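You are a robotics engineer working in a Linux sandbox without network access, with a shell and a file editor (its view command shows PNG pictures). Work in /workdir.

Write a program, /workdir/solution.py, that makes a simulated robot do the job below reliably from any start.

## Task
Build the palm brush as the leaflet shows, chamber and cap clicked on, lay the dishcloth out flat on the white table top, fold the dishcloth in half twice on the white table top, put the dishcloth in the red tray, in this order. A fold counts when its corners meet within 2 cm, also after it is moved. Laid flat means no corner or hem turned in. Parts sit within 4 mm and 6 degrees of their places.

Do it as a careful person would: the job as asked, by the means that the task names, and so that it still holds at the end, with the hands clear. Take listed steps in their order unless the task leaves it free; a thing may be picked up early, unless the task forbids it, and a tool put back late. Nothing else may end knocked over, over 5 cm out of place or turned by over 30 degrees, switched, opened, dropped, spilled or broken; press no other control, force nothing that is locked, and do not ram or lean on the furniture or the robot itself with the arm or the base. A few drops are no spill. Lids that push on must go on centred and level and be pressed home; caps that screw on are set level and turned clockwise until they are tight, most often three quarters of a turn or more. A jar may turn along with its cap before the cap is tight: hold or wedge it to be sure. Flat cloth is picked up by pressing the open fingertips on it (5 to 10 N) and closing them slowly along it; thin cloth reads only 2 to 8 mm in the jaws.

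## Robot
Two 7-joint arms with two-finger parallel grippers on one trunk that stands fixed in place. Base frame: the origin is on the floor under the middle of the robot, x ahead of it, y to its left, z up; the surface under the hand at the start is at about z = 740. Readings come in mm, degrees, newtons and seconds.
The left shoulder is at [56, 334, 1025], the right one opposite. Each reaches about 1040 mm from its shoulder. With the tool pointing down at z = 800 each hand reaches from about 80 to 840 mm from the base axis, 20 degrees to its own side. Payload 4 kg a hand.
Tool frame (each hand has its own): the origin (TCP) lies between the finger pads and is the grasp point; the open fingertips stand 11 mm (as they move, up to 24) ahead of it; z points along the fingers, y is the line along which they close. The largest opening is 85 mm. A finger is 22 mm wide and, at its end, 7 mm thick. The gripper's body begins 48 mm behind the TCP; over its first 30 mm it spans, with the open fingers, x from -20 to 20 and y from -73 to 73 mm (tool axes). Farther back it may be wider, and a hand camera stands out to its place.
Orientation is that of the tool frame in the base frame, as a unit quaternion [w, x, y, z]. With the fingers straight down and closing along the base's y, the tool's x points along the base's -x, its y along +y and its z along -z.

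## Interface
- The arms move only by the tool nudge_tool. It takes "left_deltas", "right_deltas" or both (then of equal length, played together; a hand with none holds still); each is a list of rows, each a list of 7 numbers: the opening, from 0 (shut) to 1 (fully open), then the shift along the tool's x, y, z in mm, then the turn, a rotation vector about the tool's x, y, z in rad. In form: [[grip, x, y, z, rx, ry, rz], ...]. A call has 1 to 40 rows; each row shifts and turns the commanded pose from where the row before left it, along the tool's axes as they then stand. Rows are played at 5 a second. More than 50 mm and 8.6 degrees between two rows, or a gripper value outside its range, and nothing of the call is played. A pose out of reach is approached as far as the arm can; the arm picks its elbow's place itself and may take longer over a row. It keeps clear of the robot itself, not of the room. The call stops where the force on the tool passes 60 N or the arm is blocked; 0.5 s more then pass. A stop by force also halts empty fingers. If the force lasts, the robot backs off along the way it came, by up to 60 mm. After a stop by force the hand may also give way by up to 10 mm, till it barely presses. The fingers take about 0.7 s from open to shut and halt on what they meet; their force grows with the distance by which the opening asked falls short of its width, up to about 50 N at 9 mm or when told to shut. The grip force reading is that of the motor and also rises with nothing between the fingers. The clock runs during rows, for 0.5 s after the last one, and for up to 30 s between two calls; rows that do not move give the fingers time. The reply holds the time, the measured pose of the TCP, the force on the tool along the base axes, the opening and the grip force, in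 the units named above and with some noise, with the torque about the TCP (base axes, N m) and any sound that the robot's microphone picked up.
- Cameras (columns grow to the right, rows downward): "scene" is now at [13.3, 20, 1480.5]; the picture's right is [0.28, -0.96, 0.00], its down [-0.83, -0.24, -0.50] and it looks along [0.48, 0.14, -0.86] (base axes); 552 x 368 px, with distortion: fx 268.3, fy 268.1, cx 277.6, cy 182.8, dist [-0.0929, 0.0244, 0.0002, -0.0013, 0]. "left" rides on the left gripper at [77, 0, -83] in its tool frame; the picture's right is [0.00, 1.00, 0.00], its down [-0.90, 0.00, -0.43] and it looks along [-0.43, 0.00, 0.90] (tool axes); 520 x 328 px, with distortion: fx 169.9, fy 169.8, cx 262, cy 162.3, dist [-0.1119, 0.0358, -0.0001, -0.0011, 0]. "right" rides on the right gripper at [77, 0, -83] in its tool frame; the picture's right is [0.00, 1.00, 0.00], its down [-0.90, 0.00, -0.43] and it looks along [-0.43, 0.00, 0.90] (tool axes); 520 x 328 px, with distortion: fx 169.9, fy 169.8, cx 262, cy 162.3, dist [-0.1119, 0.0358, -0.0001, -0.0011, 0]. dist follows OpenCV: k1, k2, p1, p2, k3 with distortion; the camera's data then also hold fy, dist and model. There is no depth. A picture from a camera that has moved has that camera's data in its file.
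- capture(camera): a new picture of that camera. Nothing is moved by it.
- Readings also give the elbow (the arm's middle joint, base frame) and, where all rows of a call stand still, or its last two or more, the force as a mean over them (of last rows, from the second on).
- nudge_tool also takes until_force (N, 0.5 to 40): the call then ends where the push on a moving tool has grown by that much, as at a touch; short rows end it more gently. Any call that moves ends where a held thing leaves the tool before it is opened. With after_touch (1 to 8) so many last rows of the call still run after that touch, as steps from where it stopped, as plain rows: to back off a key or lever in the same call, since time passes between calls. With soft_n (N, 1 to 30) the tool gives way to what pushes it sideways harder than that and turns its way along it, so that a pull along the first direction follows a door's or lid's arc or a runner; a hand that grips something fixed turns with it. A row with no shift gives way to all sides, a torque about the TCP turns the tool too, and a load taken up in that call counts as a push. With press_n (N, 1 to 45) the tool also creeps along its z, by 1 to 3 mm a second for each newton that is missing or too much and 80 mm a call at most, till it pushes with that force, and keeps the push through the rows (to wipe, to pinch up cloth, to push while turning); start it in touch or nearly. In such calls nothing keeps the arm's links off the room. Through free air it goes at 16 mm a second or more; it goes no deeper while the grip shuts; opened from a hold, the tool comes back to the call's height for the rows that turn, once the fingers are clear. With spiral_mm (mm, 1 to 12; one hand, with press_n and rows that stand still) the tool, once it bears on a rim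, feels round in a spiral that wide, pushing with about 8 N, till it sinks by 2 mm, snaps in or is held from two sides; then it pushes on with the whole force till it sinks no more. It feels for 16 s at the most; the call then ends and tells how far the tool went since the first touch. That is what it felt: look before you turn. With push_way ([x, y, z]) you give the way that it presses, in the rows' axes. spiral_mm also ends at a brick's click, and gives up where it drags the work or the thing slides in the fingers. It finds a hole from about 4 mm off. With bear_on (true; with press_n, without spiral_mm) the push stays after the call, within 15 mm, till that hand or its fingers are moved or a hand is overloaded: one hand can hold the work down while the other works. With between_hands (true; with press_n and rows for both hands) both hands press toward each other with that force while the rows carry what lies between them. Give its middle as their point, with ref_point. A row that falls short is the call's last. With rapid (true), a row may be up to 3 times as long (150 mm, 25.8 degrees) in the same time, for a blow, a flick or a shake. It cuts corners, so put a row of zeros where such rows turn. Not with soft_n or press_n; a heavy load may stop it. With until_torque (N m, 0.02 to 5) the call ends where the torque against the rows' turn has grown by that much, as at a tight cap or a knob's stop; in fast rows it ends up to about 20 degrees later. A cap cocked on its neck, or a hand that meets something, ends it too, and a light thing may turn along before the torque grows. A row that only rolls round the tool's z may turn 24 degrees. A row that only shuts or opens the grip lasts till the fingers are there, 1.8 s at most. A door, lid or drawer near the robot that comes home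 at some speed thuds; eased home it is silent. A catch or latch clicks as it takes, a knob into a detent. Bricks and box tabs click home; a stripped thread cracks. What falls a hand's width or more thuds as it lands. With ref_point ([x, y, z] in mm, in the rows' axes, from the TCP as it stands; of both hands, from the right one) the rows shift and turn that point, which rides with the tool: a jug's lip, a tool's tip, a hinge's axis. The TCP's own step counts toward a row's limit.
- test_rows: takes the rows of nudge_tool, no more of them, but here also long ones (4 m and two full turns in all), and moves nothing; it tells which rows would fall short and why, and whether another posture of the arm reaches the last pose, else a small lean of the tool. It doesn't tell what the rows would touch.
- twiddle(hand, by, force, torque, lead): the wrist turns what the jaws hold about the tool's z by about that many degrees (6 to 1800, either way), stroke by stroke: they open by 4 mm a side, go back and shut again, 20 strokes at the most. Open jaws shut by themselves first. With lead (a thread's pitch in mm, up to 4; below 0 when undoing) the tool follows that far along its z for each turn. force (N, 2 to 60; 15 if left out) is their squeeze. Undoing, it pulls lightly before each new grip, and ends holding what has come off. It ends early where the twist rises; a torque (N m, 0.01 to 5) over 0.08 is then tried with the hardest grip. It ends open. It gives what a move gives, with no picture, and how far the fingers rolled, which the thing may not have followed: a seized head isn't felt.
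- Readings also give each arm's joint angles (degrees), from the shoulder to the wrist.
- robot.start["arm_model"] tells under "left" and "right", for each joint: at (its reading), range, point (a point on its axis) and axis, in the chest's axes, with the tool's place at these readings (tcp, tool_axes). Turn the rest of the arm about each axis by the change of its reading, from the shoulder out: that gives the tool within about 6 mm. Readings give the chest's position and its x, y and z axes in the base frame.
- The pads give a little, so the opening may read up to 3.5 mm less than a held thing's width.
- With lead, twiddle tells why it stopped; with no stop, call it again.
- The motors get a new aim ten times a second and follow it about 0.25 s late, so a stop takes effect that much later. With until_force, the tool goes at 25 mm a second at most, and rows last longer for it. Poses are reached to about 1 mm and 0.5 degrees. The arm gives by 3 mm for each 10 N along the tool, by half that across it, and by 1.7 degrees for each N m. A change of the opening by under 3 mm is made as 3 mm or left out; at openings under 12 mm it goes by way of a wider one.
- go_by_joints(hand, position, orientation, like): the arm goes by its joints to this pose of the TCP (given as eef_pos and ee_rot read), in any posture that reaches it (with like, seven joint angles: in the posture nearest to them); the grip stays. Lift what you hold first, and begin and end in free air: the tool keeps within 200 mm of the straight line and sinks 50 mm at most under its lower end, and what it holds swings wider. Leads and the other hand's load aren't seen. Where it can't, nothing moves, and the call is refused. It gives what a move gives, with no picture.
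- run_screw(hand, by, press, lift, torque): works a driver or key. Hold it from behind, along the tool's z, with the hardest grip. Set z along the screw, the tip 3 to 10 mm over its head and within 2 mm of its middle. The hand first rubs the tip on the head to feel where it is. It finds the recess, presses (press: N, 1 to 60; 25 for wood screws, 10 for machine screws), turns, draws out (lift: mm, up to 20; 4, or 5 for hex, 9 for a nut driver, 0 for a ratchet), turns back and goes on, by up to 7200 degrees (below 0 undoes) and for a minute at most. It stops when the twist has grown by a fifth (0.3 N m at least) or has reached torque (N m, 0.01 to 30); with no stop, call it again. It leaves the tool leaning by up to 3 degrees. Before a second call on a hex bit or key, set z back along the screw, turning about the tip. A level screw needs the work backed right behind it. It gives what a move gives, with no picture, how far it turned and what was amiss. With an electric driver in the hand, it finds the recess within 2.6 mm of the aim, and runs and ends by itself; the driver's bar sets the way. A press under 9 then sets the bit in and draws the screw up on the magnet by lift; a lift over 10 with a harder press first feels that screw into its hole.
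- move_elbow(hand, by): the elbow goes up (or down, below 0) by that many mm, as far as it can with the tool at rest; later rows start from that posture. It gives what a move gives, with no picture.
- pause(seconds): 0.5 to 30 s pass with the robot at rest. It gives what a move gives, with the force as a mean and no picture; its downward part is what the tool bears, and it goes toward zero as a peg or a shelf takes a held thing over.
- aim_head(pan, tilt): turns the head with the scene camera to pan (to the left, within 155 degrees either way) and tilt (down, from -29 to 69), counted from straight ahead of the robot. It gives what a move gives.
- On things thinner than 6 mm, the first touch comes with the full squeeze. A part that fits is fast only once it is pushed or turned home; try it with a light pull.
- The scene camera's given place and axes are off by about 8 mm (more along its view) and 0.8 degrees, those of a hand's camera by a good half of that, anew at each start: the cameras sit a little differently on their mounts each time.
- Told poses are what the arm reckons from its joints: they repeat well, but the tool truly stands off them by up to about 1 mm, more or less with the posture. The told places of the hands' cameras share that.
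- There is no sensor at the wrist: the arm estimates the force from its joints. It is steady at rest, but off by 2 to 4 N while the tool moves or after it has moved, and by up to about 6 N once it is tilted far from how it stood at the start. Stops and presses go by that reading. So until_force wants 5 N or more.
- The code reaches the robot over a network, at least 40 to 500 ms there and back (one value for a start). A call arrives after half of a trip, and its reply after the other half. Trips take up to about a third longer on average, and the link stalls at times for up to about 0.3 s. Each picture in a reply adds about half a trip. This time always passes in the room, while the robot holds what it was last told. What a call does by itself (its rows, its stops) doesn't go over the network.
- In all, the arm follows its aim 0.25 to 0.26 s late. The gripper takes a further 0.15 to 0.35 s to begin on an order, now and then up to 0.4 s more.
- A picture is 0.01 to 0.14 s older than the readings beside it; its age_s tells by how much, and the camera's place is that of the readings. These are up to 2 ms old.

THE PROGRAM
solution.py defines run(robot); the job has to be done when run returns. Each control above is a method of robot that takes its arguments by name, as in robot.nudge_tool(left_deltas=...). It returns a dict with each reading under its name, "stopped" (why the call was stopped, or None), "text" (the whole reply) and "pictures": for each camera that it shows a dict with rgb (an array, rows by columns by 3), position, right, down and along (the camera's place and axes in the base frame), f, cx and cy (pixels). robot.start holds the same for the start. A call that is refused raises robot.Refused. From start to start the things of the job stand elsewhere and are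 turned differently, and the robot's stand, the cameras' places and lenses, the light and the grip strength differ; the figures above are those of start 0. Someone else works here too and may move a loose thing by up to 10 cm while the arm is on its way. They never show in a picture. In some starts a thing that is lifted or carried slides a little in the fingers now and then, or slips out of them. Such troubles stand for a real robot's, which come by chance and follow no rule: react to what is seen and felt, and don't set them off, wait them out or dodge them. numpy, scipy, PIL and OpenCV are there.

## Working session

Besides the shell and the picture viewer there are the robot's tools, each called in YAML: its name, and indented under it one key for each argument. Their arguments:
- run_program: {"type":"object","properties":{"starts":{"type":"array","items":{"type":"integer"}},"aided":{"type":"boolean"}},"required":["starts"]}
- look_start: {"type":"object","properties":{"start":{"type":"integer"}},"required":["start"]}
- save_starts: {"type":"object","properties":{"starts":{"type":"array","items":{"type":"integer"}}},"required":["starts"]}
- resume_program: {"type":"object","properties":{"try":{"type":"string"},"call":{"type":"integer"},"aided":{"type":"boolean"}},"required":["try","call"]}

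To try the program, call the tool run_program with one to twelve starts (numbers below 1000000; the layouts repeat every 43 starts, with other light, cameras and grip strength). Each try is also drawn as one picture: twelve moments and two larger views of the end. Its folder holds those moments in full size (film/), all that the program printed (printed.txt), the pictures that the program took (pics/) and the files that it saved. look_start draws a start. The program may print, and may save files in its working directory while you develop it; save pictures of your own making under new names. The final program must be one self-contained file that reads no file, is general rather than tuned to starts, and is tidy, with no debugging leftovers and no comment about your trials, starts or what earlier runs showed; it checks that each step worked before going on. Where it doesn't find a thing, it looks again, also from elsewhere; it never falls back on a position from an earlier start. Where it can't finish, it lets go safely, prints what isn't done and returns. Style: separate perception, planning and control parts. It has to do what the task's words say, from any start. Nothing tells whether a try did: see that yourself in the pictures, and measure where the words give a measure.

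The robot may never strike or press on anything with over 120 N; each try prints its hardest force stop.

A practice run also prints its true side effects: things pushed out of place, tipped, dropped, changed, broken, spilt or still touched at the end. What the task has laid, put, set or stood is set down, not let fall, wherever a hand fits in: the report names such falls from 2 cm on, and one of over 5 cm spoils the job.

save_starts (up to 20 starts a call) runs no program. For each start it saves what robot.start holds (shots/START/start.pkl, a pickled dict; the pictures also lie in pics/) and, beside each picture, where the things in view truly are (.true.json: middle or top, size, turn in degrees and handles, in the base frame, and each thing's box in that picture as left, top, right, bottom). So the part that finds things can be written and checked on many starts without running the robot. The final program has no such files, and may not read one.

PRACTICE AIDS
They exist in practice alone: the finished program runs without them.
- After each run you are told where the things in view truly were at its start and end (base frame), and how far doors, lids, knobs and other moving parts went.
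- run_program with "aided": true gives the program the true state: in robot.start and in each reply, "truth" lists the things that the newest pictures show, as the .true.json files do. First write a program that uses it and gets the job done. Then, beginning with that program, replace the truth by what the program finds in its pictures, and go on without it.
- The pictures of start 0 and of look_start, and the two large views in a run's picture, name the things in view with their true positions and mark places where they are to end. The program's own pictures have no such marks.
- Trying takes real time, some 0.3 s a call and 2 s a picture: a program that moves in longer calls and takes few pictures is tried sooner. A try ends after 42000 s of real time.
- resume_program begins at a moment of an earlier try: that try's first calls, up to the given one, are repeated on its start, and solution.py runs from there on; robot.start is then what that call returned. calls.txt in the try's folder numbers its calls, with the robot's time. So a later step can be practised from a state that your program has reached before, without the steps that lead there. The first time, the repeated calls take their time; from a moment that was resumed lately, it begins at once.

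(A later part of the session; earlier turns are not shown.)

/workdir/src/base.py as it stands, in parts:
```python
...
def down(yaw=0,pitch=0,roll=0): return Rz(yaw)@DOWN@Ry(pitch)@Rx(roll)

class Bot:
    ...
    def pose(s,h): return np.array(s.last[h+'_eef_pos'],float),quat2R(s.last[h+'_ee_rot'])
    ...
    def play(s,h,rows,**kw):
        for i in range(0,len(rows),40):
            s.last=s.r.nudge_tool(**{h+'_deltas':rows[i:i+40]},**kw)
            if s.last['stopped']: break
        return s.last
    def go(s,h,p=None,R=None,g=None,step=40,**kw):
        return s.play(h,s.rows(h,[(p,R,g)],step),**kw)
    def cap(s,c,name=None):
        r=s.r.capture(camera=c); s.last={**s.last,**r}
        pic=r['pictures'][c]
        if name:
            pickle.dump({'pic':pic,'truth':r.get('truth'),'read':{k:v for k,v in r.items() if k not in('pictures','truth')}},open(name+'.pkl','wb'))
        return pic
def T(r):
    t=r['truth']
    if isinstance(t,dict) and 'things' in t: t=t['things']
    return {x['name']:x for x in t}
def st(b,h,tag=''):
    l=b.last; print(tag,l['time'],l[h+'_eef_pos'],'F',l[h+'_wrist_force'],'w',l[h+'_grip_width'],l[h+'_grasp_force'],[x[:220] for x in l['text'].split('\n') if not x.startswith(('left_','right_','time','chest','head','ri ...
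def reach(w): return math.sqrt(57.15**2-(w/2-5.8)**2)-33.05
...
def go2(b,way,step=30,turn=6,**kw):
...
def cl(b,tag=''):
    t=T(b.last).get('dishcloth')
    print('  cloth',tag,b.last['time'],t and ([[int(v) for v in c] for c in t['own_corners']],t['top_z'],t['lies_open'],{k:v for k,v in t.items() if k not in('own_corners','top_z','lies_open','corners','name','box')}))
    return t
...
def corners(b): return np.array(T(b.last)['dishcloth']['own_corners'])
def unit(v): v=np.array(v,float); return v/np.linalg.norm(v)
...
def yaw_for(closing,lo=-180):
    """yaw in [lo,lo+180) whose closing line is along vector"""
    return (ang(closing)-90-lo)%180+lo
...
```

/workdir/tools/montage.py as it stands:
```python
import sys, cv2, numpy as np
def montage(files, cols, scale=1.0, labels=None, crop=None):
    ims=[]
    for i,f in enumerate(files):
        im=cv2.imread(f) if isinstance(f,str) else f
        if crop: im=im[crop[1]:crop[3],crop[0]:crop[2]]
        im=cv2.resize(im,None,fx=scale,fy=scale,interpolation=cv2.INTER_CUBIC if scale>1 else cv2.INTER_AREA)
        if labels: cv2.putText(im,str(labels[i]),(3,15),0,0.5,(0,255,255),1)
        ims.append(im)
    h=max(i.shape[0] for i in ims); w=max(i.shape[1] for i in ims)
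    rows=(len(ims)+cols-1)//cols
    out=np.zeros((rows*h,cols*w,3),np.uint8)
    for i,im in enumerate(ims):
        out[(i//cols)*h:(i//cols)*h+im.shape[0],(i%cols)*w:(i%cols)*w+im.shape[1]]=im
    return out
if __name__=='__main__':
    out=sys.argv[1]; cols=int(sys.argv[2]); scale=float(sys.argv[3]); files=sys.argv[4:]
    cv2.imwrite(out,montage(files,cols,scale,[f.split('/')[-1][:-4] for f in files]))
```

View /workdir/v/a.png

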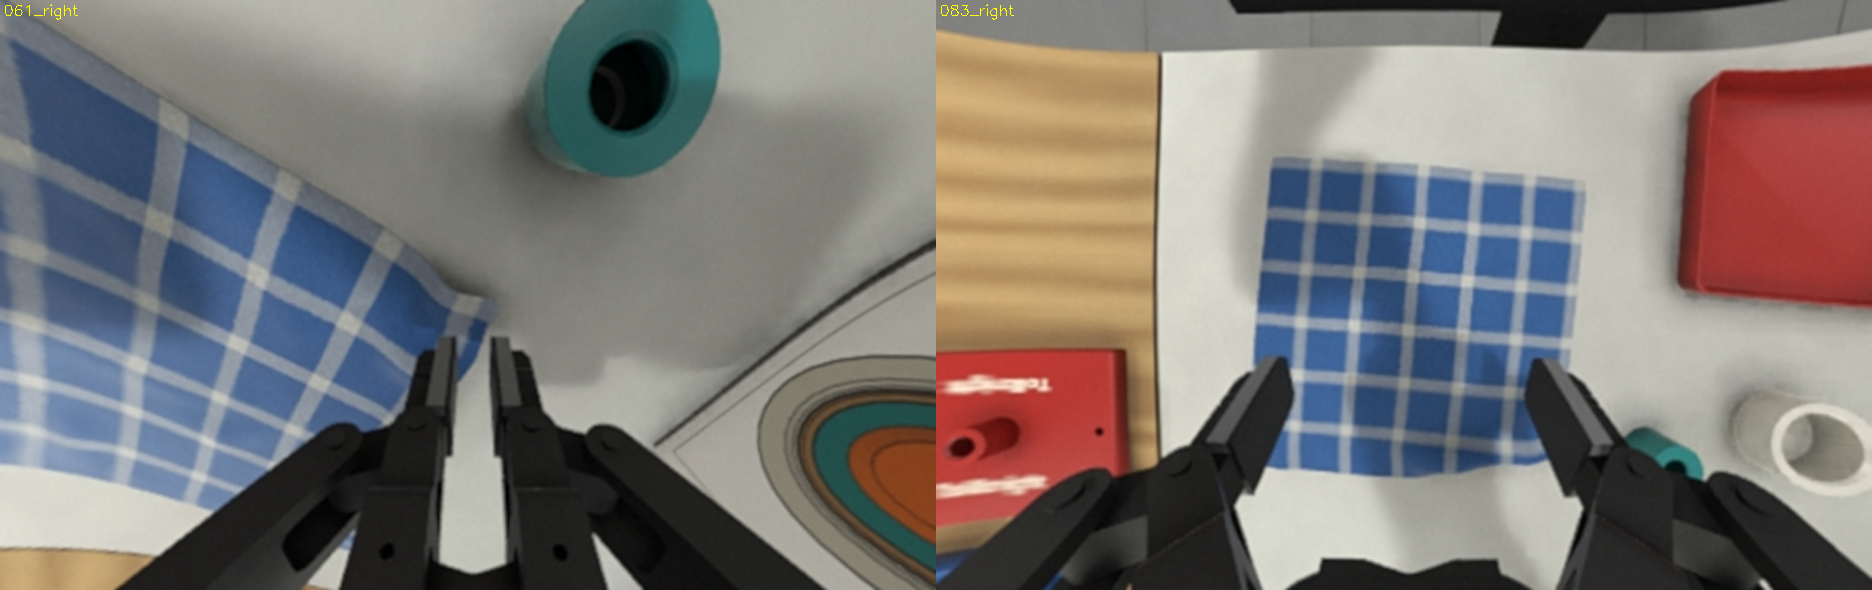

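```bash
cd /workdir
cat >> src/base.py <<'EOF'
def pinch2(b,h,xy,R,w0=30,f=7,ws=None,shift=0,z0=780,zt=740,quiet=False):
    """shift: tool-y travel during closing"""
    b.go(h,[xy[0],xy[1],z0],R,w0/85)
    b.go(h,[xy[0],xy[1],zt+reach(w0)-6],R,step=4,until_force=5)
    z=b.pose(h)[0][2]; t0=b.last['time']
    if ws is None: ws=[w for w in np.arange(w0-6,12,-6)]+[0]
    rows=[[w0/85,0,0,0,0,0,0]]; wp=w0
    for w in ws:
        rows.append([w/85,0,shift*(wp-w)/w0,0,0,0,0]); wp=w
    rows+=[[0,0,0,0,0,0,0]]*2
    b.play(h,rows,press_n=f); b.grip[h]=0
    if not quiet: st(b,h,f'pinch (tip {z-reach(w0):.1f}, {b.last["time"]-t0:.1f}s)')
def rel(b,h,k,d):
    c=corners(b)[k]; p=b.pose(h)[0]; e=c-p
    return f'corner rel tip: out {e[:2]@d:.0f} side {e[0]*d[1]-e[1]*d[0]:.0f} up {e[2]+24:.0f}  w {b.last[h+"_grip_width"]} f {b.last[h+"_grasp_force"]}'
EOF
cat > src/exp7.py <<'EOF'
def run(robot):
    b=Bot(robot); h='right'
    for k,a,w0 in ((0,25,30),(1,35,30),(2,18,30),(0,42,30),(1,30,20),(2,30,45)):
        c=corners(b)[:,:2]; d=unit(unit(c[k]-c[(k+1)%4])+unit(c[k]-c[k-1]))
        R=down(yaw_for(d,-170))
        xy=c[k]-d*(a-w0/2)
        b.go(h,[*xy,830],R,w0/85)
        print('=== corner',k,'a',a,'w0',w0)
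        pinch2(b,h,xy,R,w0); print('   ',rel(b,h,k,d))
        b.go(h,[*(xy-d*25),830],R,step=15); print('   lifted',rel(b,h,k,d)); b.cap(h)
        b.go(h,[*(xy+d*3),768],R,step=15); print('   down',rel(b,h,k,d))
        b.go(h,None,None,35/85)
        b.go(h,[*(xy+d*3),830],R); b.cap(h)
        c2=corners(b); print('   released: shift',c2[k][:2]-c[k],'z',c2[k][2],'sides',[int(np.linalg.norm(c2[k]-c2[j])) for j in((k+1)%4,k-1)],'before',[int(np.linalg.norm(c[k]-c[j])) for j in((k+1)%4,k-1)])
EOF
cat src/base.py src/exp7.py > solution.py
```

```text
(no output)
```

resume_program:
  try: "009_start0"
  call: 66
  aided: true

```text
start 0: the program ran to its end; ended at 223 s after 60 calls; force stops 0; side effects: none; picture: runs/010_start0/film.png
truly, at the start (base frame, mm): drip dish middle [632.0, 100.0, 756.0], turned -81.0 degrees; drain grid middle [664.0, 226.0, 748.0], turned 148.0 degrees; bristle head middle [649.0, 331.0, 758.0], turned 83.0 degrees; soap chamber middle [654.0, -25.0, 759.0], turned 49.0 degrees; push cap middle [566.0, 310.0, 750.0], turned -161.0 degrees; dishcloth middle [612.0, -258.0, 759.0], its own corners [[576.0, -238.0, 741.0], [589.0, -326.0, 741.0], [721.0, -338.0, 741.0], [642.0, -118.0, 741.0]], 34% lying open; white table top top [660.0, 200.0, 740.0], turned 90.0 degrees; set tray top [409.0, 113.0, 744.0], turned -95.0 degrees; rose soap middle [420.0, 365.0, 749.0], turned -95.0 degrees; sandal soap middle [505.0, 365.0, 749.0], turned -81.0 degrees; sampler box right side middle [472.0, 464.0, 741.0], turned to -0.0 degrees (shut 90.0, open 0.0); red tray middle [409.0, 113.0, 754.0], turned -95.0 degrees; sampler box right front ear middle [382.0, 464.0, 741.0], turned to -0.0 degrees (shut 90.0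, open 0.0); sampler box right back ear middle [561.0, 464.0, 741.0], turned to 0.0 degrees (shut 90.0, open 0.0); sampler box right lid wing middle [648.0, 475.0, 741.0], turned to 0.0 degrees (shut 90.0, open 0.0); sampler box middle [472.0, 570.0, 741.0], turned -90.0 degrees
truly, at the end (base frame, mm): drip dish middle [632.0, 100.0, 756.0], turned -81.0 degrees; drain grid middle [664.0, 226.0, 748.0], turned 148.0 degrees; bristle head middle [649.0, 331.0, 758.0], turned 83.0 degrees; soap chamber middle [654.0, -25.0, 759.0], turned 49.0 degrees; push cap middle [566.0, 310.0, 750.0], turned -161.0 degrees; dishcloth middle [526.0, -267.0, 742.0], its own corners [[396.0, -113.0, 741.0], [378.0, -395.0, 741.0], [658.0, -420.0, 741.0], [663.0, -158.0, 741.0]], 96% lying open; white table top top [660.0, 200.0, 740.0], turned 90.0 degrees; set tray top [409.0, 113.0, 744.0], turned -95.0 degrees; sweeper cover middle [630.0, -630.0, 757.0], turned -90.0 degrees; dust pan middle [755.0, -630.0, 756.0], turned -90.0 degrees; red tray middle [409.0, 113.0, 754.0], turned -95.0 degrees; rose soap middle [420.0, 365.0, 749.0], turned -95.0 degrees; dust pan middle [825.0, -630.0, 756.0], turned -90.0 degrees; sandal soap middle [505.0, 365.0, 749.0], turned -81.0 degrees; sampler box right side middle [472.0, 464.0, 741.0], turned to -0.0 degrees (shut 90.0, open 0.0); sampler box right front ear middle [382.0, 464.0, 741.0], turned to -0.0 degrees (shut 90.0, open 0.0)
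truly, parts that move: sampler box right side turns from 90 (shut) to 0 (open) degrees: -0 at the start, -0 to -0 on the way, -0 at the end; sampler box right front ear turns from 90 (shut) to 0 (open) degrees: -0 at the start, -0 to -0 on the way, -0 at the end; sampler box right back ear turns from 90 (shut) to 0 (open) degrees: 0 at the start, 0 to 0 on the way, 0 at the end; sampler box right lid wing turns from 90 (shut) to 0 (open) degrees: 0 at the start, 0 to 0 on the way, 0 at the end
=== corner 0 a 25 w0 30
pinch (tip 741.8, 7.2s) 128.0 [401.5, -95.6, 765.4] F [0.5, -0.9, 6.8] w 0.5 0.8 []
    corner rel tip: out 2 side 1 up -0  w 0.5 f 0.8
   lifted corner rel tip: out 44 side 3 up -62  w 0.5 f 0.1
   down corner rel tip: out 15 side 2 up -3  w 0.5 f 0.1
   released: shift [-4.  8.] z 741.0 sides [290, 270] before [295, 274]
=== corner 1 a 35 w0 30
pinch (tip 741.5, 7.6s) 148.0 [377.3, -356.9, 765.3] F [0.9, -0.2, 7.0] w 2.4 12.5 []
    corner rel tip: out 6 side -0 up -1  w 2.4 f 12.5
   lifted corner rel tip: out 5 side -0 up -8  w 2.4 f 12.9
   down corner rel tip: out 9 side -0 up -3  w 2.4 f 13.1
   released: shift [-1. -2.] z 741.0 sides [289, 285] before [296, 290]
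=== corner 2 a 18 w0 30
pinch (tip 741.7, 2.7s) 162.3 [647.0, -399.4, 765.1] F [-0.1, 1.1, 7.4] w 0.0 39.9 []
    corner rel tip: out 1 side 2 up -0  w 0.0 f 39.9
   lifted corner rel tip: out 39 side 1 up -60  w 0.0 f 39.9
   down corner rel tip: out 10 side 2 up -4  w 0.0 f 40.1
   released: shift [ 7. -9.] z 741.0 sides [267, 287] before [269, 289]
=== corner 0 a 42 w0 30
pinch (tip 741.8, 11.8s) 185.8 [407.6, -118.0, 765.3] F [-2.1, 0.0, 8.1] w 0.0 6.5 []
    corner rel tip: out 8 side 0 up -1  w 0.0 f 6.5
   lifted corner rel tip: out 57 side 2 up -62  w 0.0 f 7.0
   down corner rel tip: out 30 side 1 up -2  w 0.0 f 6.4
   released: shift [-3.  5.] z 741.0 sides [282, 269] before [285, 271]
=== corner 1 a 30 w0 20
pinch (tip 741.8, 2.2s) 200.7 [379.5, -360.8, 765.3] F [0.1, 0.4, 6.5] w 0.7 49.8 []
    corner rel tip: out 13 side -0 up -0  w 0.7 f 49.8
   lifted corner rel tip: out 14 side 3 up -7  w 0.7 f 50.3
   down corner rel tip: out 15 side 2 up -3  w 0.7 f 50.3
   released: shift [-3. -2.] z 741.0 sides [285, 280] before [285, 282]
=== corner 2 a 30 w0 45
pinch (tip 741.6, 3.6s) 216.7 [639.9, -398.3, 765.3] F [-2.1, 0.6, 7.0] w 1.7 49.8 []
    corner rel tip: out 1 side 0 up -0  w 1.7 f 49.8
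   lifted corner rel tip: out 0 side 1 up -1  w 1.7 f 50.0
   down corner rel tip: out 0 side 1 up -0  w 1.7 f 50.1
   released: shift [ 14. -15.] z 741.0 sides [262, 281] before [267, 285]
```

```bash
cd /workdir
d=runs/010_start0; python3 tools/montage.py v/a.png 4 0.9 $(ls $d/pics/*.png | tail -n 12)
```

```text
(no output)
```

View /workdir/v/a.png

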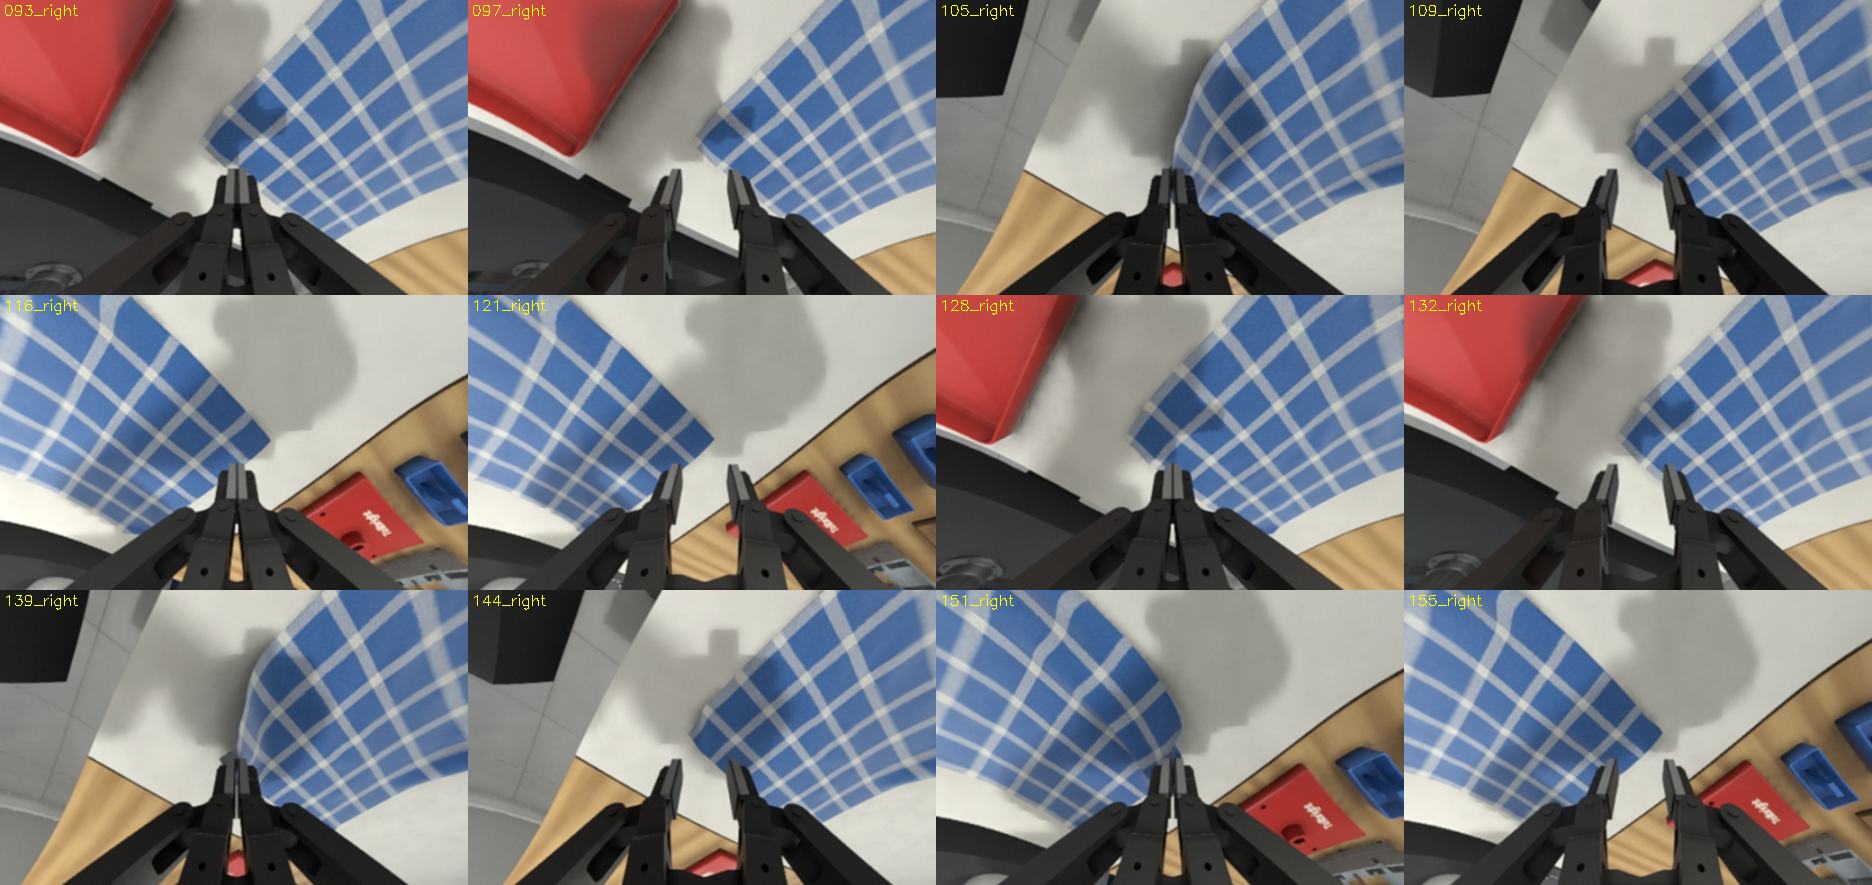

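```bash
cd /workdir; tail -1 runs/010_start0/calls.txt; cat > src/exp8.py <<'EOF'
def lookat(b,h,target,yaw,elev,dist,g=1,name=None):
    """camera looks at target from direction yaw (view direction azimuth), elev deg below horizontal"""
    R=down(yaw,-(90-elev)+25.5)
    along=R@np.array([-0.43,0,0.9025]); cam=np.array(target)-along*dist
    p=cam-R@np.array([77,0,-83])
    go2(b,{h:(p+[0,0,60],R,g)}); go2(b,{h:(p,R,g)})
    return b.cap(h,name)
def run(robot):
    b=Bot(robot); h='right'
    c=corners(b)
    for k,yaws in ((3,(-45,-135)),(1,(-45,-225))):
        for yaw in yaws:
            go2(b,{h:([c[k][0],c[k][1],880],down(yaw),1)})
            d=np.array([math.cos(math.radians(yaw)),math.sin(math.radians(yaw))])
            go2(b,{h:([*(c[k][:2]-d*25),772],down(yaw),1)}); b.cap(h)
            go2(b,{h:([c[k][0],c[k][1],880],down(yaw),1)})
    m=c.mean(0)
    go2(b,{h:([m[0]+60,m[1],900],down(0,20),1)}); b.cap(h,'top')
EOF
cat src/base.py src/exp8.py > solution.py
```

```text
126 222.5 s capture
```

resume_program:
  try: "010_start0"
  call: 126
  aided: true

```text
start 0: the program ran to its end; ended at 253 s after 18 calls; force stops 0; side effects: none; picture: runs/011_start0/film.png
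truly, at the start (base frame, mm): drip dish middle [632.0, 100.0, 756.0], turned -81.0 degrees; drain grid middle [664.0, 226.0, 748.0], turned 148.0 degrees; bristle head middle [649.0, 331.0, 758.0], turned 83.0 degrees; soap chamber middle [654.0, -25.0, 759.0], turned 49.0 degrees; push cap middle [566.0, 310.0, 750.0], turned -161.0 degrees; dishcloth middle [612.0, -258.0, 759.0], its own corners [[576.0, -238.0, 741.0], [589.0, -326.0, 741.0], [721.0, -338.0, 741.0], [642.0, -118.0, 741.0]], 34% lying open; white table top top [660.0, 200.0, 740.0], turned 90.0 degrees; set tray top [409.0, 113.0, 744.0], turned -95.0 degrees; rose soap middle [420.0, 365.0, 749.0], turned -95.0 degrees; sandal soap middle [505.0, 365.0, 749.0], turned -81.0 degrees; sampler box right side middle [472.0, 464.0, 741.0], turned to -0.0 degrees (shut 90.0, open 0.0); red tray middle [409.0, 113.0, 754.0], turned -95.0 degrees; sampler box right front ear middle [382.0, 464.0, 741.0], turned to -0.0 degrees (shut 90.0, open 0.0); sampler box right back ear middle [561.0, 464.0, 741.0], turned to 0.0 degrees (shut 90.0, open 0.0); sampler box right lid wing middle [648.0, 475.0, 741.0], turned to 0.0 degrees (shut 90.0, open 0.0); sampler box middle [472.0, 570.0, 741.0], turned -90.0 degrees
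truly, at the end (base frame, mm): drip dish middle [632.0, 100.0, 756.0], turned -81.0 degrees; drain grid middle [664.0, 226.0, 748.0], turned 148.0 degrees; bristle head middle [649.0, 331.0, 758.0], turned 83.0 degrees; soap chamber middle [654.0, -25.0, 759.0], turned 49.0 degrees; push cap middle [566.0, 310.0, 750.0], turned -161.0 degrees; dishcloth middle [526.0, -267.0, 742.0], its own corners [[396.0, -113.0, 741.0], [378.0, -395.0, 741.0], [658.0, -420.0, 741.0], [663.0, -158.0, 741.0]], 96% lying open; white table top top [660.0, 200.0, 740.0], turned 90.0 degrees; set tray top [409.0, 113.0, 744.0], turned -95.0 degrees; red tray middle [409.0, 113.0, 754.0], turned -95.0 degrees; rose soap middle [420.0, 365.0, 749.0], turned -95.0 degrees; sandal soap middle [505.0, 365.0, 749.0], turned -81.0 degrees; sampler box right side middle [472.0, 464.0, 741.0], turned to -0.0 degrees (shut 90.0, open 0.0); sampler box right front ear middle [382.0, 464.0, 741.0], turned to -0.0 degrees (shut 90.0, open 0.0); sampler box right back ear middle [561.0, 464.0, 741.0], turned to 0.0 degrees (shut 90.0, open 0.0); sweeper cover middle [630.0, -630.0, 757.0], turned -90.0 degrees; dust pan middle [755.0, -630.0, 756.0], turned -90.0 degrees
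truly, parts that move: sampler box right side turns from 90 (shut) to 0 (open) degrees: -0 at the start, -0 to -0 on the way, -0 at the end; sampler box right front ear turns from 90 (shut) to 0 (open) degrees: -0 at the start, -0 to -0 on the way, -0 at the end; sampler box right back ear turns from 90 (shut) to 0 (open) degrees: 0 at the start, 0 to 0 on the way, 0 at the end; sampler box right lid wing turns from 90 (shut) to 0 (open) degrees: 0 at the start, 0 to 0 on the way, 0 at the end
  ! 247.3 ['right hand out of reach, approached as far as the arm can: row 20 (row 20: joint 6, 7 at its end (1 is at the shoulder); short by 1.0 mm and 3.0 degrees)']
  ! 248.1 ['right hand out of reach, approached as far as the arm can: row 1 (row 1: joint 6, 7 at its end (1 is at the shoulder); short by 10.0 mm and 5.0 degrees)']
  ! 249.0 ['right hand out of reach, approached as far as the arm can: row 1 (row 1: joint 6, 7 at its end (1 is at the shoulder); short by 1.0 mm and 5.0 degrees)']
```

```bash
cd /workdir; d=runs/011_start0; python3 -c "
import sys,glob; sys.path.insert(0,'tools')
from montage import *
f=sorted(glob.glob('$d/pics/*.png'))[-5:]
cv2.imwrite('v/a.png',montage(f[:4],2,3,crop=(130,50,390,230)))
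"
```

```text
(no output)
```

View /workdir/v/a.png

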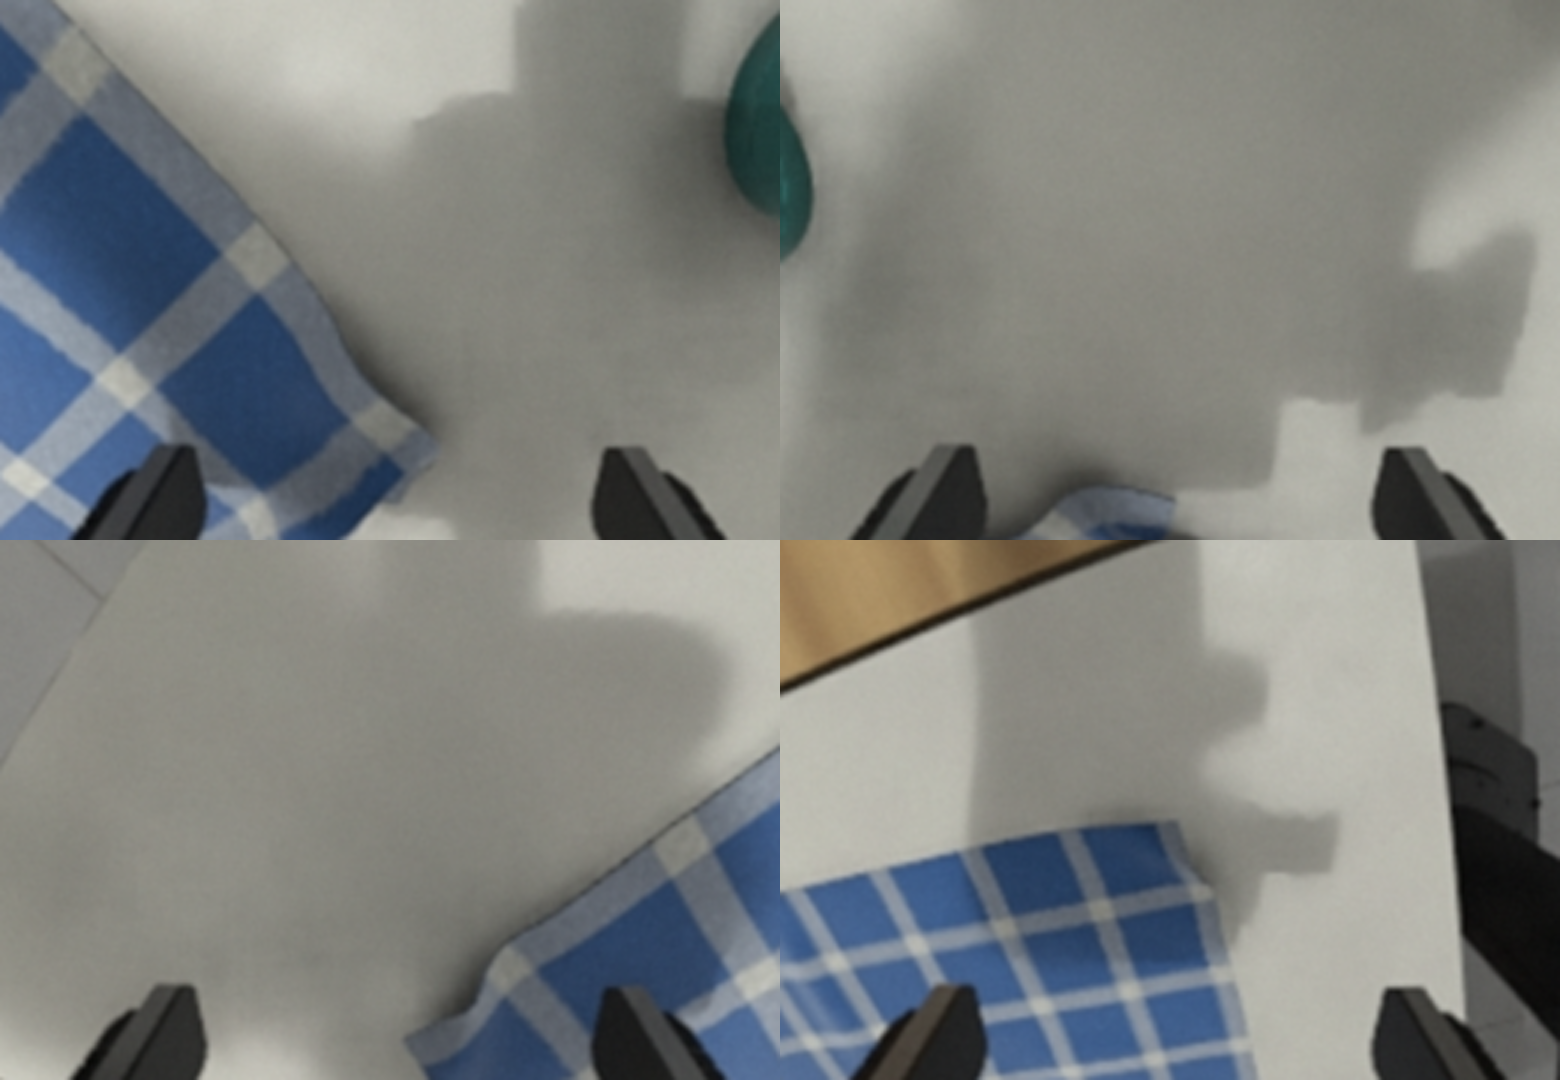

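```bash
cd /workdir; cat >> src/base.py <<'EOF'
def sides(b):
    c=corners(b); return [int(np.linalg.norm(c[i]-c[(i+1)%4])) for i in range(4)],[int(np.linalg.norm(c[i]-c[i+2])) for i in range(2)]
SH={'left':np.array([56,334.]),'right':np.array([56,-334.])}
def leaned(h,xy,yaw,lim=700):
    v=np.array(xy[:2])-SH[h]; r=np.linalg.norm(v); a=math.degrees(math.asin(min(0.7,max(0,(r-lim)/300))))
    u=v/r
    return Rot.from_rotvec(np.radians(a)*np.array([u[1],-u[0],0])).as_matrix()@down(yaw)
def tcp_for(tip,R,w=0): return np.array(tip,float)-R[:,2]*reach(w)
EOF
cat > src/exp9.py <<'EOF'
def stretch(b,kl,kr,inset=30,dist=35,f=5):
    c=corners(b)[:,:2]; K={'left':kl,'right':kr}; P={};R={};D={}
    for h,k in K.items():
        D[h]=unit(unit(c[k]-c[(k+1)%4])+unit(c[k]-c[k-1])); P[h]=c[k]-D[h]*inset
        R[h]=leaned(h,P[h]+D[h]*dist,yaw_for(D[h],-170 if h=='right' else -180))
    go2(b,{h:(tcp_for([*P[h],830],R[h]),R[h],0) for h in K})
    go2(b,{h:(tcp_for([*P[h],755],R[h]),R[h],0) for h in K})
    for h in K: b.go(h,tcp_for([*P[h],735],R[h]),R[h],step=4,until_force=5); st(b,h)
    n=int(dist/3)
    b.last=b.r.nudge_tool(**{h+'_deltas':[[0,0,0,0,0,0,0]]*2+[[0,*map(float,R[h].T@np.array([*D[h],0])*dist/n),0,0,0]]*n for h in K},press_n=f)
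    for h in K: st(b,h)
    cl(b); print(sides(b))
    go2(b,{h:(b.pose(h)[0]+[0,0,70],None,None) for h in K}); cl(b); print(sides(b))
    for h in K: b.cap(h)
def run(robot):
    b=Bot(robot); h='right'
    print(sides(b))
    go2(b,{'right':([400,-380,900],down(-90),0)})
    stretch(b,3,1)
    go2(b,{'right':([600,-400,900],down(-90),0),'left':([450,-100,900],down(-60),0)})
    stretch(b,0,2)
    go2(b,{'left':([450,200,1000],down(-40),1)})
    m=corners(b).mean(0)
    go2(b,{h:([m[0]+60,m[1],950],down(-10,15),1)}); b.cap(h,'top')
EOF
cat src/base.py src/exp9.py > solution.py
```

```text
(no output)
```

resume_program:
  try: "010_start0"
  call: 126
  aided: true

```text
start 0: the program ran to its end; ended at 266 s after 21 calls; force stops 0; side effects: none; picture: runs/012_start0/film.png
truly, at the start (base frame, mm): drip dish middle [632.0, 100.0, 756.0], turned -81.0 degrees; drain grid middle [664.0, 226.0, 748.0], turned 148.0 degrees; bristle head middle [649.0, 331.0, 758.0], turned 83.0 degrees; soap chamber middle [654.0, -25.0, 759.0], turned 49.0 degrees; push cap middle [566.0, 310.0, 750.0], turned -161.0 degrees; dishcloth middle [612.0, -258.0, 759.0], its own corners [[576.0, -238.0, 741.0], [589.0, -326.0, 741.0], [721.0, -338.0, 741.0], [642.0, -118.0, 741.0]], 34% lying open; white table top top [660.0, 200.0, 740.0], turned 90.0 degrees; set tray top [409.0, 113.0, 744.0], turned -95.0 degrees; rose soap middle [420.0, 365.0, 749.0], turned -95.0 degrees; sandal soap middle [505.0, 365.0, 749.0], turned -81.0 degrees; sampler box right side middle [472.0, 464.0, 741.0], turned to -0.0 degrees (shut 90.0, open 0.0); red tray middle [409.0, 113.0, 754.0], turned -95.0 degrees; sampler box right front ear middle [382.0, 464.0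, 741.0], turned to -0.0 degrees (shut 90.0, open 0.0); sampler box right back ear middle [561.0, 464.0, 741.0], turned to 0.0 degrees (shut 90.0, open 0.0); sampler box right lid wing middle [648.0, 475.0, 741.0], turned to 0.0 degrees (shut 90.0, open 0.0); sampler box middle [472.0, 570.0, 741.0], turned -90.0 degrees
truly, at the end (base frame, mm): drip dish middle [632.0, 100.0, 756.0], turned -81.0 degrees; drain grid middle [664.0, 226.0, 748.0], turned 148.0 degrees; bristle head middle [649.0, 331.0, 758.0], turned 83.0 degrees; soap chamber middle [654.0, -25.0, 759.0], turned 49.0 degrees; push cap middle [566.0, 310.0, 750.0], turned -161.0 degrees; dishcloth middle [611.0, -232.0, 742.0], its own corners [[483.0, -82.0, 741.0], [449.0, -361.0, 741.0], [738.0, -390.0, 741.0], [742.0, -127.0, 741.0]], 94% lying open; white table top top [660.0, 200.0, 740.0], turned 90.0 degrees; set tray top [409.0, 113.0, 744.0], turned -95.0 degrees; red tray middle [409.0, 113.0, 754.0], turned -95.0 degrees; rose soap middle [420.0, 365.0, 749.0], turned -95.0 degrees; sandal soap middle [505.0, 365.0, 749.0], turned -81.0 degrees; sampler box right side middle [472.0, 464.0, 741.0], turned to -0.0 degrees (shut 90.0, open 0.0); sampler box right front ear middle [382.0, 464.0, 741.0], turned to -0.0 degrees (shut 90.0, open 0.0); sampler box right back ear middle [561.0, 464.0, 741.0], turned to 0.0 degrees (shut 90.0, open 0.0); brush leaflet middle [925.0, 38.0, 873.0], turned -96.0 degrees; sampler box right lid wing middle [648.0, 475.0, 741.0], turned to 0.0 degrees (shut 90.0, open 0.0)
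truly, parts that move: sampler box right side turns from 90 (shut) to 0 (open) degrees: -0 at the start, -0 to -0 on the way, -0 at the end; sampler box right front ear turns from 90 (shut) to 0 (open) degrees: -0 at the start, -0 to -0 on the way, -0 at the end; sampler box right back ear turns from 90 (shut) to 0 (open) degrees: 0 at the start, 0 to 0 on the way, 0 at the end; sampler box right lid wing turns from 90 (shut) to 0 (open) degrees: 0 at the start, 0 to 0 on the way, 0 at the end
([282, 281, 262, 270], [403, 370])
 232.5 [635.4, -173.6, 767.2] F [0.0, 1.3, 0.1] w 0.0 38.1 ["stopped in row 6 (left hand): the force on the tool changed by as much as was asked; the commanded pose now lies on the row's line, as far along as the tool got"]
 234.2 [401.6, -374.9, 765.1] F [-0.7, -0.6, 2.5] w 0.0 39.1 ["stopped in row 5 (right hand): the force on the tool changed by as much as was asked; the commanded pose now lies on the row's line, as far along as the tool got"]
 237.4 [658.8, -158.3, 766.9] F [-4.5, -3.0, 3.9] w 0.0 38.5 []
 237.4 [378.1, -396.7, 765.2] F [5.3, 4.6, 7.1] w 0.0 39.1 []
  cloth  237.4 ([[419, -137, 741], [358, -414, 741], [643, -399, 741], [689, -145, 749]], 755.0, 0.84, {'centre': [529.0, -268.0, 741.0]})
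([283, 285, 258, 270], [344, 426])
  cloth  239.6 ([[471, -60, 741], [429, -337, 741], [714, -366, 741], [723, -114, 741]], 757.0, 0.92, {'centre': [593.0, -212.0, 742.0]})
([280, 286, 252, 257], [390, 369])
  ! 244.3 ['left hand out of reach, approached as far as the arm can: row 5 (row 5: joint 7 at its end (1 is at the shoulder); short by 2.0 mm and 4.0 degrees)']
  ! 245.2 ['left hand out of reach, approached as far as the arm can: row 1 (row 1: joint 7 at its end (1 is at the shoulder); short by 10.0 mm and 6.0 degrees)']
 246.0 [461.2, -93.6, 885.2] F [-2.9, -0.1, -0.8] w 0.0 37.9 ['left hand out of reach, approached as far as the arm can: row 1 (row 1: joint 7 at its end (1 is at the shoulder); short by 3.0 mm and 2.0 degrees)']
 253.6 [692.2, -344.6, 765.5] F [0.2, -0.8, 0.7] w 0.0 39.0 ["stopped in row 34 (right hand): the force on the tool changed by as much as was asked; the commanded pose now lies on the row's line, as far along as the tool got"]
 256.8 [426.2, -97.0, 855.1] F [-1.3, 1.8, 0.3] w 0.0 37.9 []
 256.8 [716.9, -369.7, 765.0] F [-3.3, 2.9, 5.2] w 0.0 38.7 []
  cloth  256.8 ([[483, -82, 741], [449, -361, 741], [740, -391, 741], [742, -126, 741]], 756.0, 0.94, {'centre': [611.0, -232.0, 742.0]})
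([281, 292, 265, 262], [401, 375])
  cloth  257.9 ([[483, -82, 741], [449, -361, 741], [738, -390, 741], [742, -127, 741]], 756.0, 0.94, {'centre': [611.0, -232.0, 742.0]})
([281, 290, 263, 262], [399, 374])
```

```bash
cd /workdir
d=runs/012_start0; python3 -c "
import sys,glob; sys.path.insert(0,'tools')
from montage import *
f=sorted(glob.glob('$d/pics/*.png'))[-5:]
cv2.imwrite('v/a.png',montage([f[0],f[1],f[3],f[4]],2,2.5,crop=(100,30,420,270)))
"
```

```text
(no output)
```

View /workdir/v/a.png

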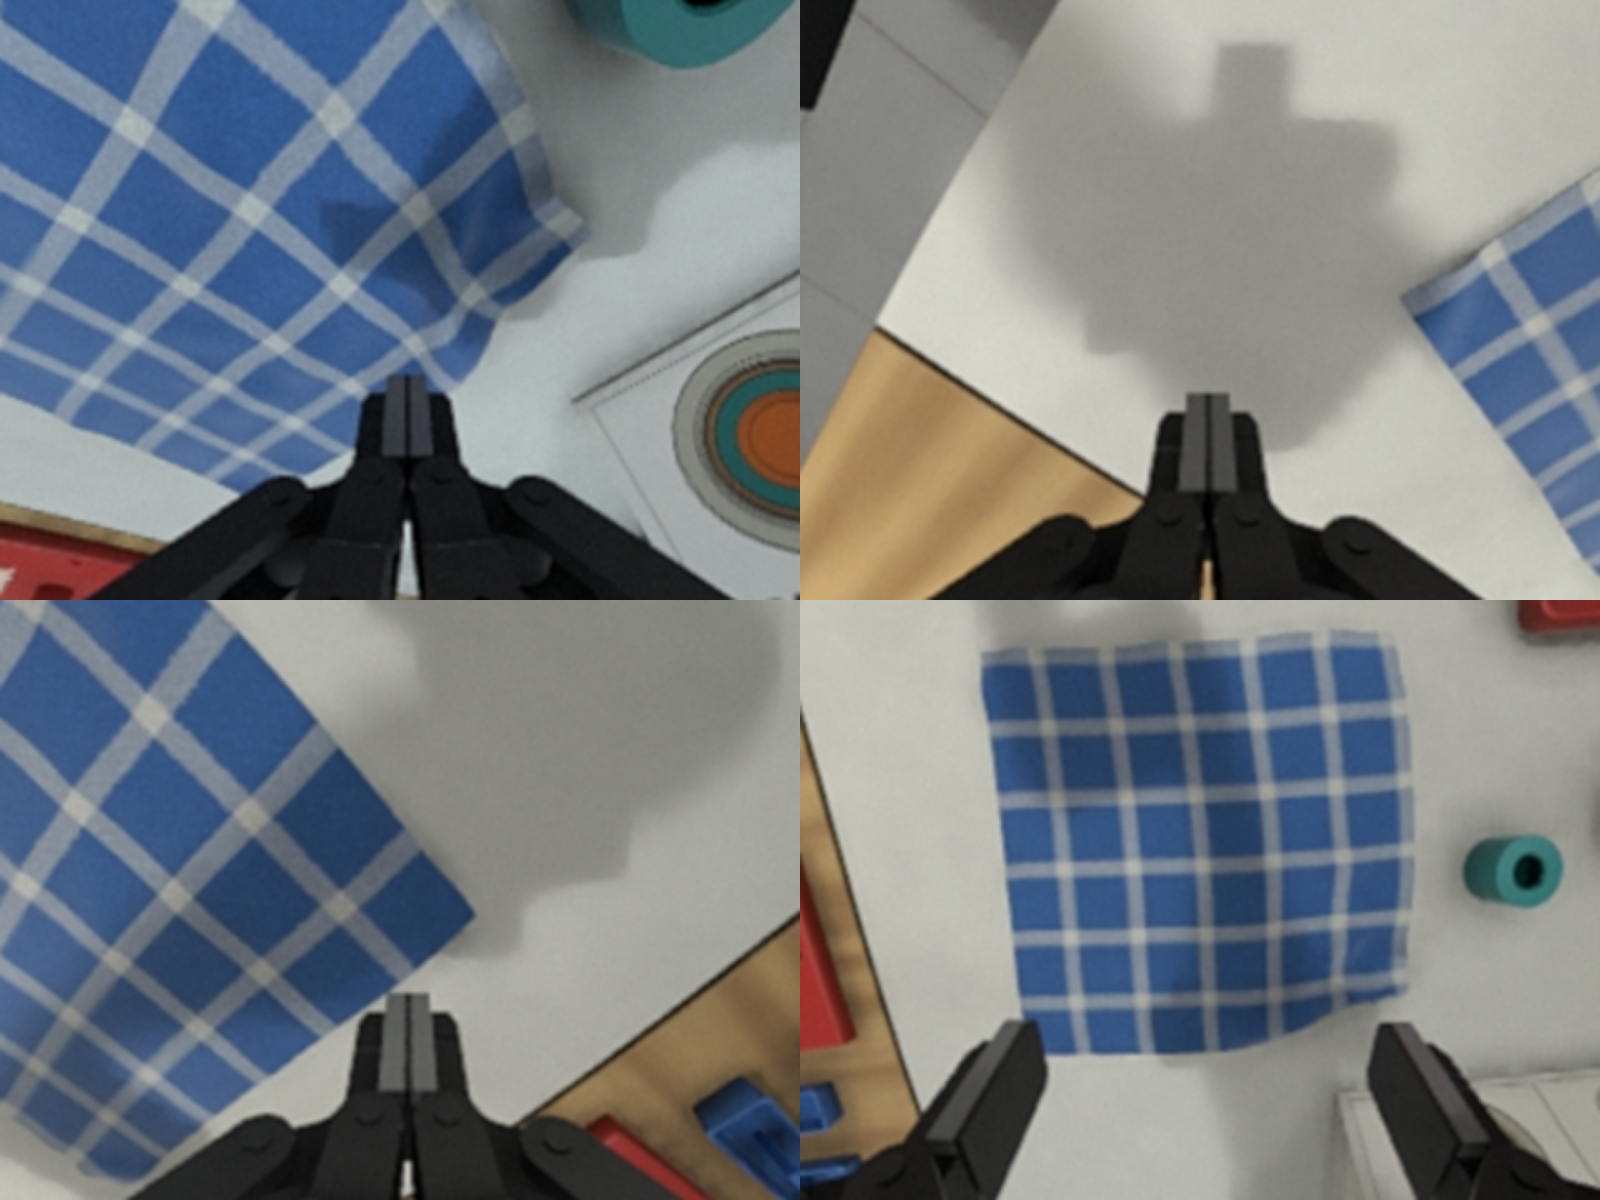

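```bash
cd /workdir; cat >> src/base.py <<'EOF'
def pinch3(b,h,tip,R,w0,press=1.8,z0=755,rows=None):
    """position-controlled pinch; tip=xy"""
    b.go(h,tcp_for([*tip,z0],R,w0),R,w0/85)
    b.go(h,tcp_for([*tip,734],R,w0),R,step=4,until_force=5)
    zt=(b.pose(h)[0]+R[:,2]*reach(w0))[2]
    n=rows or max(2,int(w0/7)); ws=list(np.linspace(w0,12,n))[1:]+[0]
    rr=[[w0/85,0,0,press,0,0,0]]; wp=w0
    for w in ws:
        rr.append([w/85,0,0,float(reach(wp)-reach(w))-0.02,0,0,0]); wp=w
    rr+=[[0,0,0,0,0,0,0]]*3
    t0=b.last['time']; b.play(h,rr); b.grip[h]=0
    return f"tip{zt:.1f} F{b.last[h+'_wrist_force'][2]} t{b.last['time']-t0:.1f} {b.last['stopped'] or ''}"
EOF
cat > src/exp10.py <<'EOF'
def trial(b,k,mode,a,w0,inset=0,press=1.8):
    h='right'
    c=corners(b)[:,:2]; e1=unit(c[k]-c[(k+1)%4]); e2=unit(c[k]-c[k-1]); dd=unit(e1+e2)
    d={'diag':dd,'e1':e1,'e2':e2}[mode]; o={'diag':dd*0,'e1':e2,'e2':e1}[mode]
    R=down(yaw_for(d,-190)); xy=c[k]-d*(a-w0/2)-o*inset
    b.go(h,[*xy,830],R,w0/85)
    s=pinch3(b,h,xy,R,w0,press)
    b.go(h,[*(xy-dd*25),830],R,step=15); s+=' | '+rel(b,h,k,d)
    b.go(h,[*(xy+dd*6),769],R,step=15)
    b.go(h,None,None,35/85)
    b.go(h,[*(xy+dd*6),830],R); b.cap(h)
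    c2=corners(b); print(k,mode,a,w0,inset,s,'sides',[int(np.linalg.norm(c[k]-c[j])) for j in((k+1)%4,k-1)],'->',[int(np.linalg.norm(c2[k]-c2[j])) for j in((k+1)%4,k-1)],'top',T(b.last)['dishcloth']['top_z'])
def run(robot):
    b=Bot(robot)
    for v in (('diag',30,45),('diag',24,45),('e1',25,40,10),('e2',35,50,10)):
        for k in (0,1,2): trial(b,k,*v)
EOF
cat src/base.py src/exp10.py > solution.py
```

```text
(no output)
```

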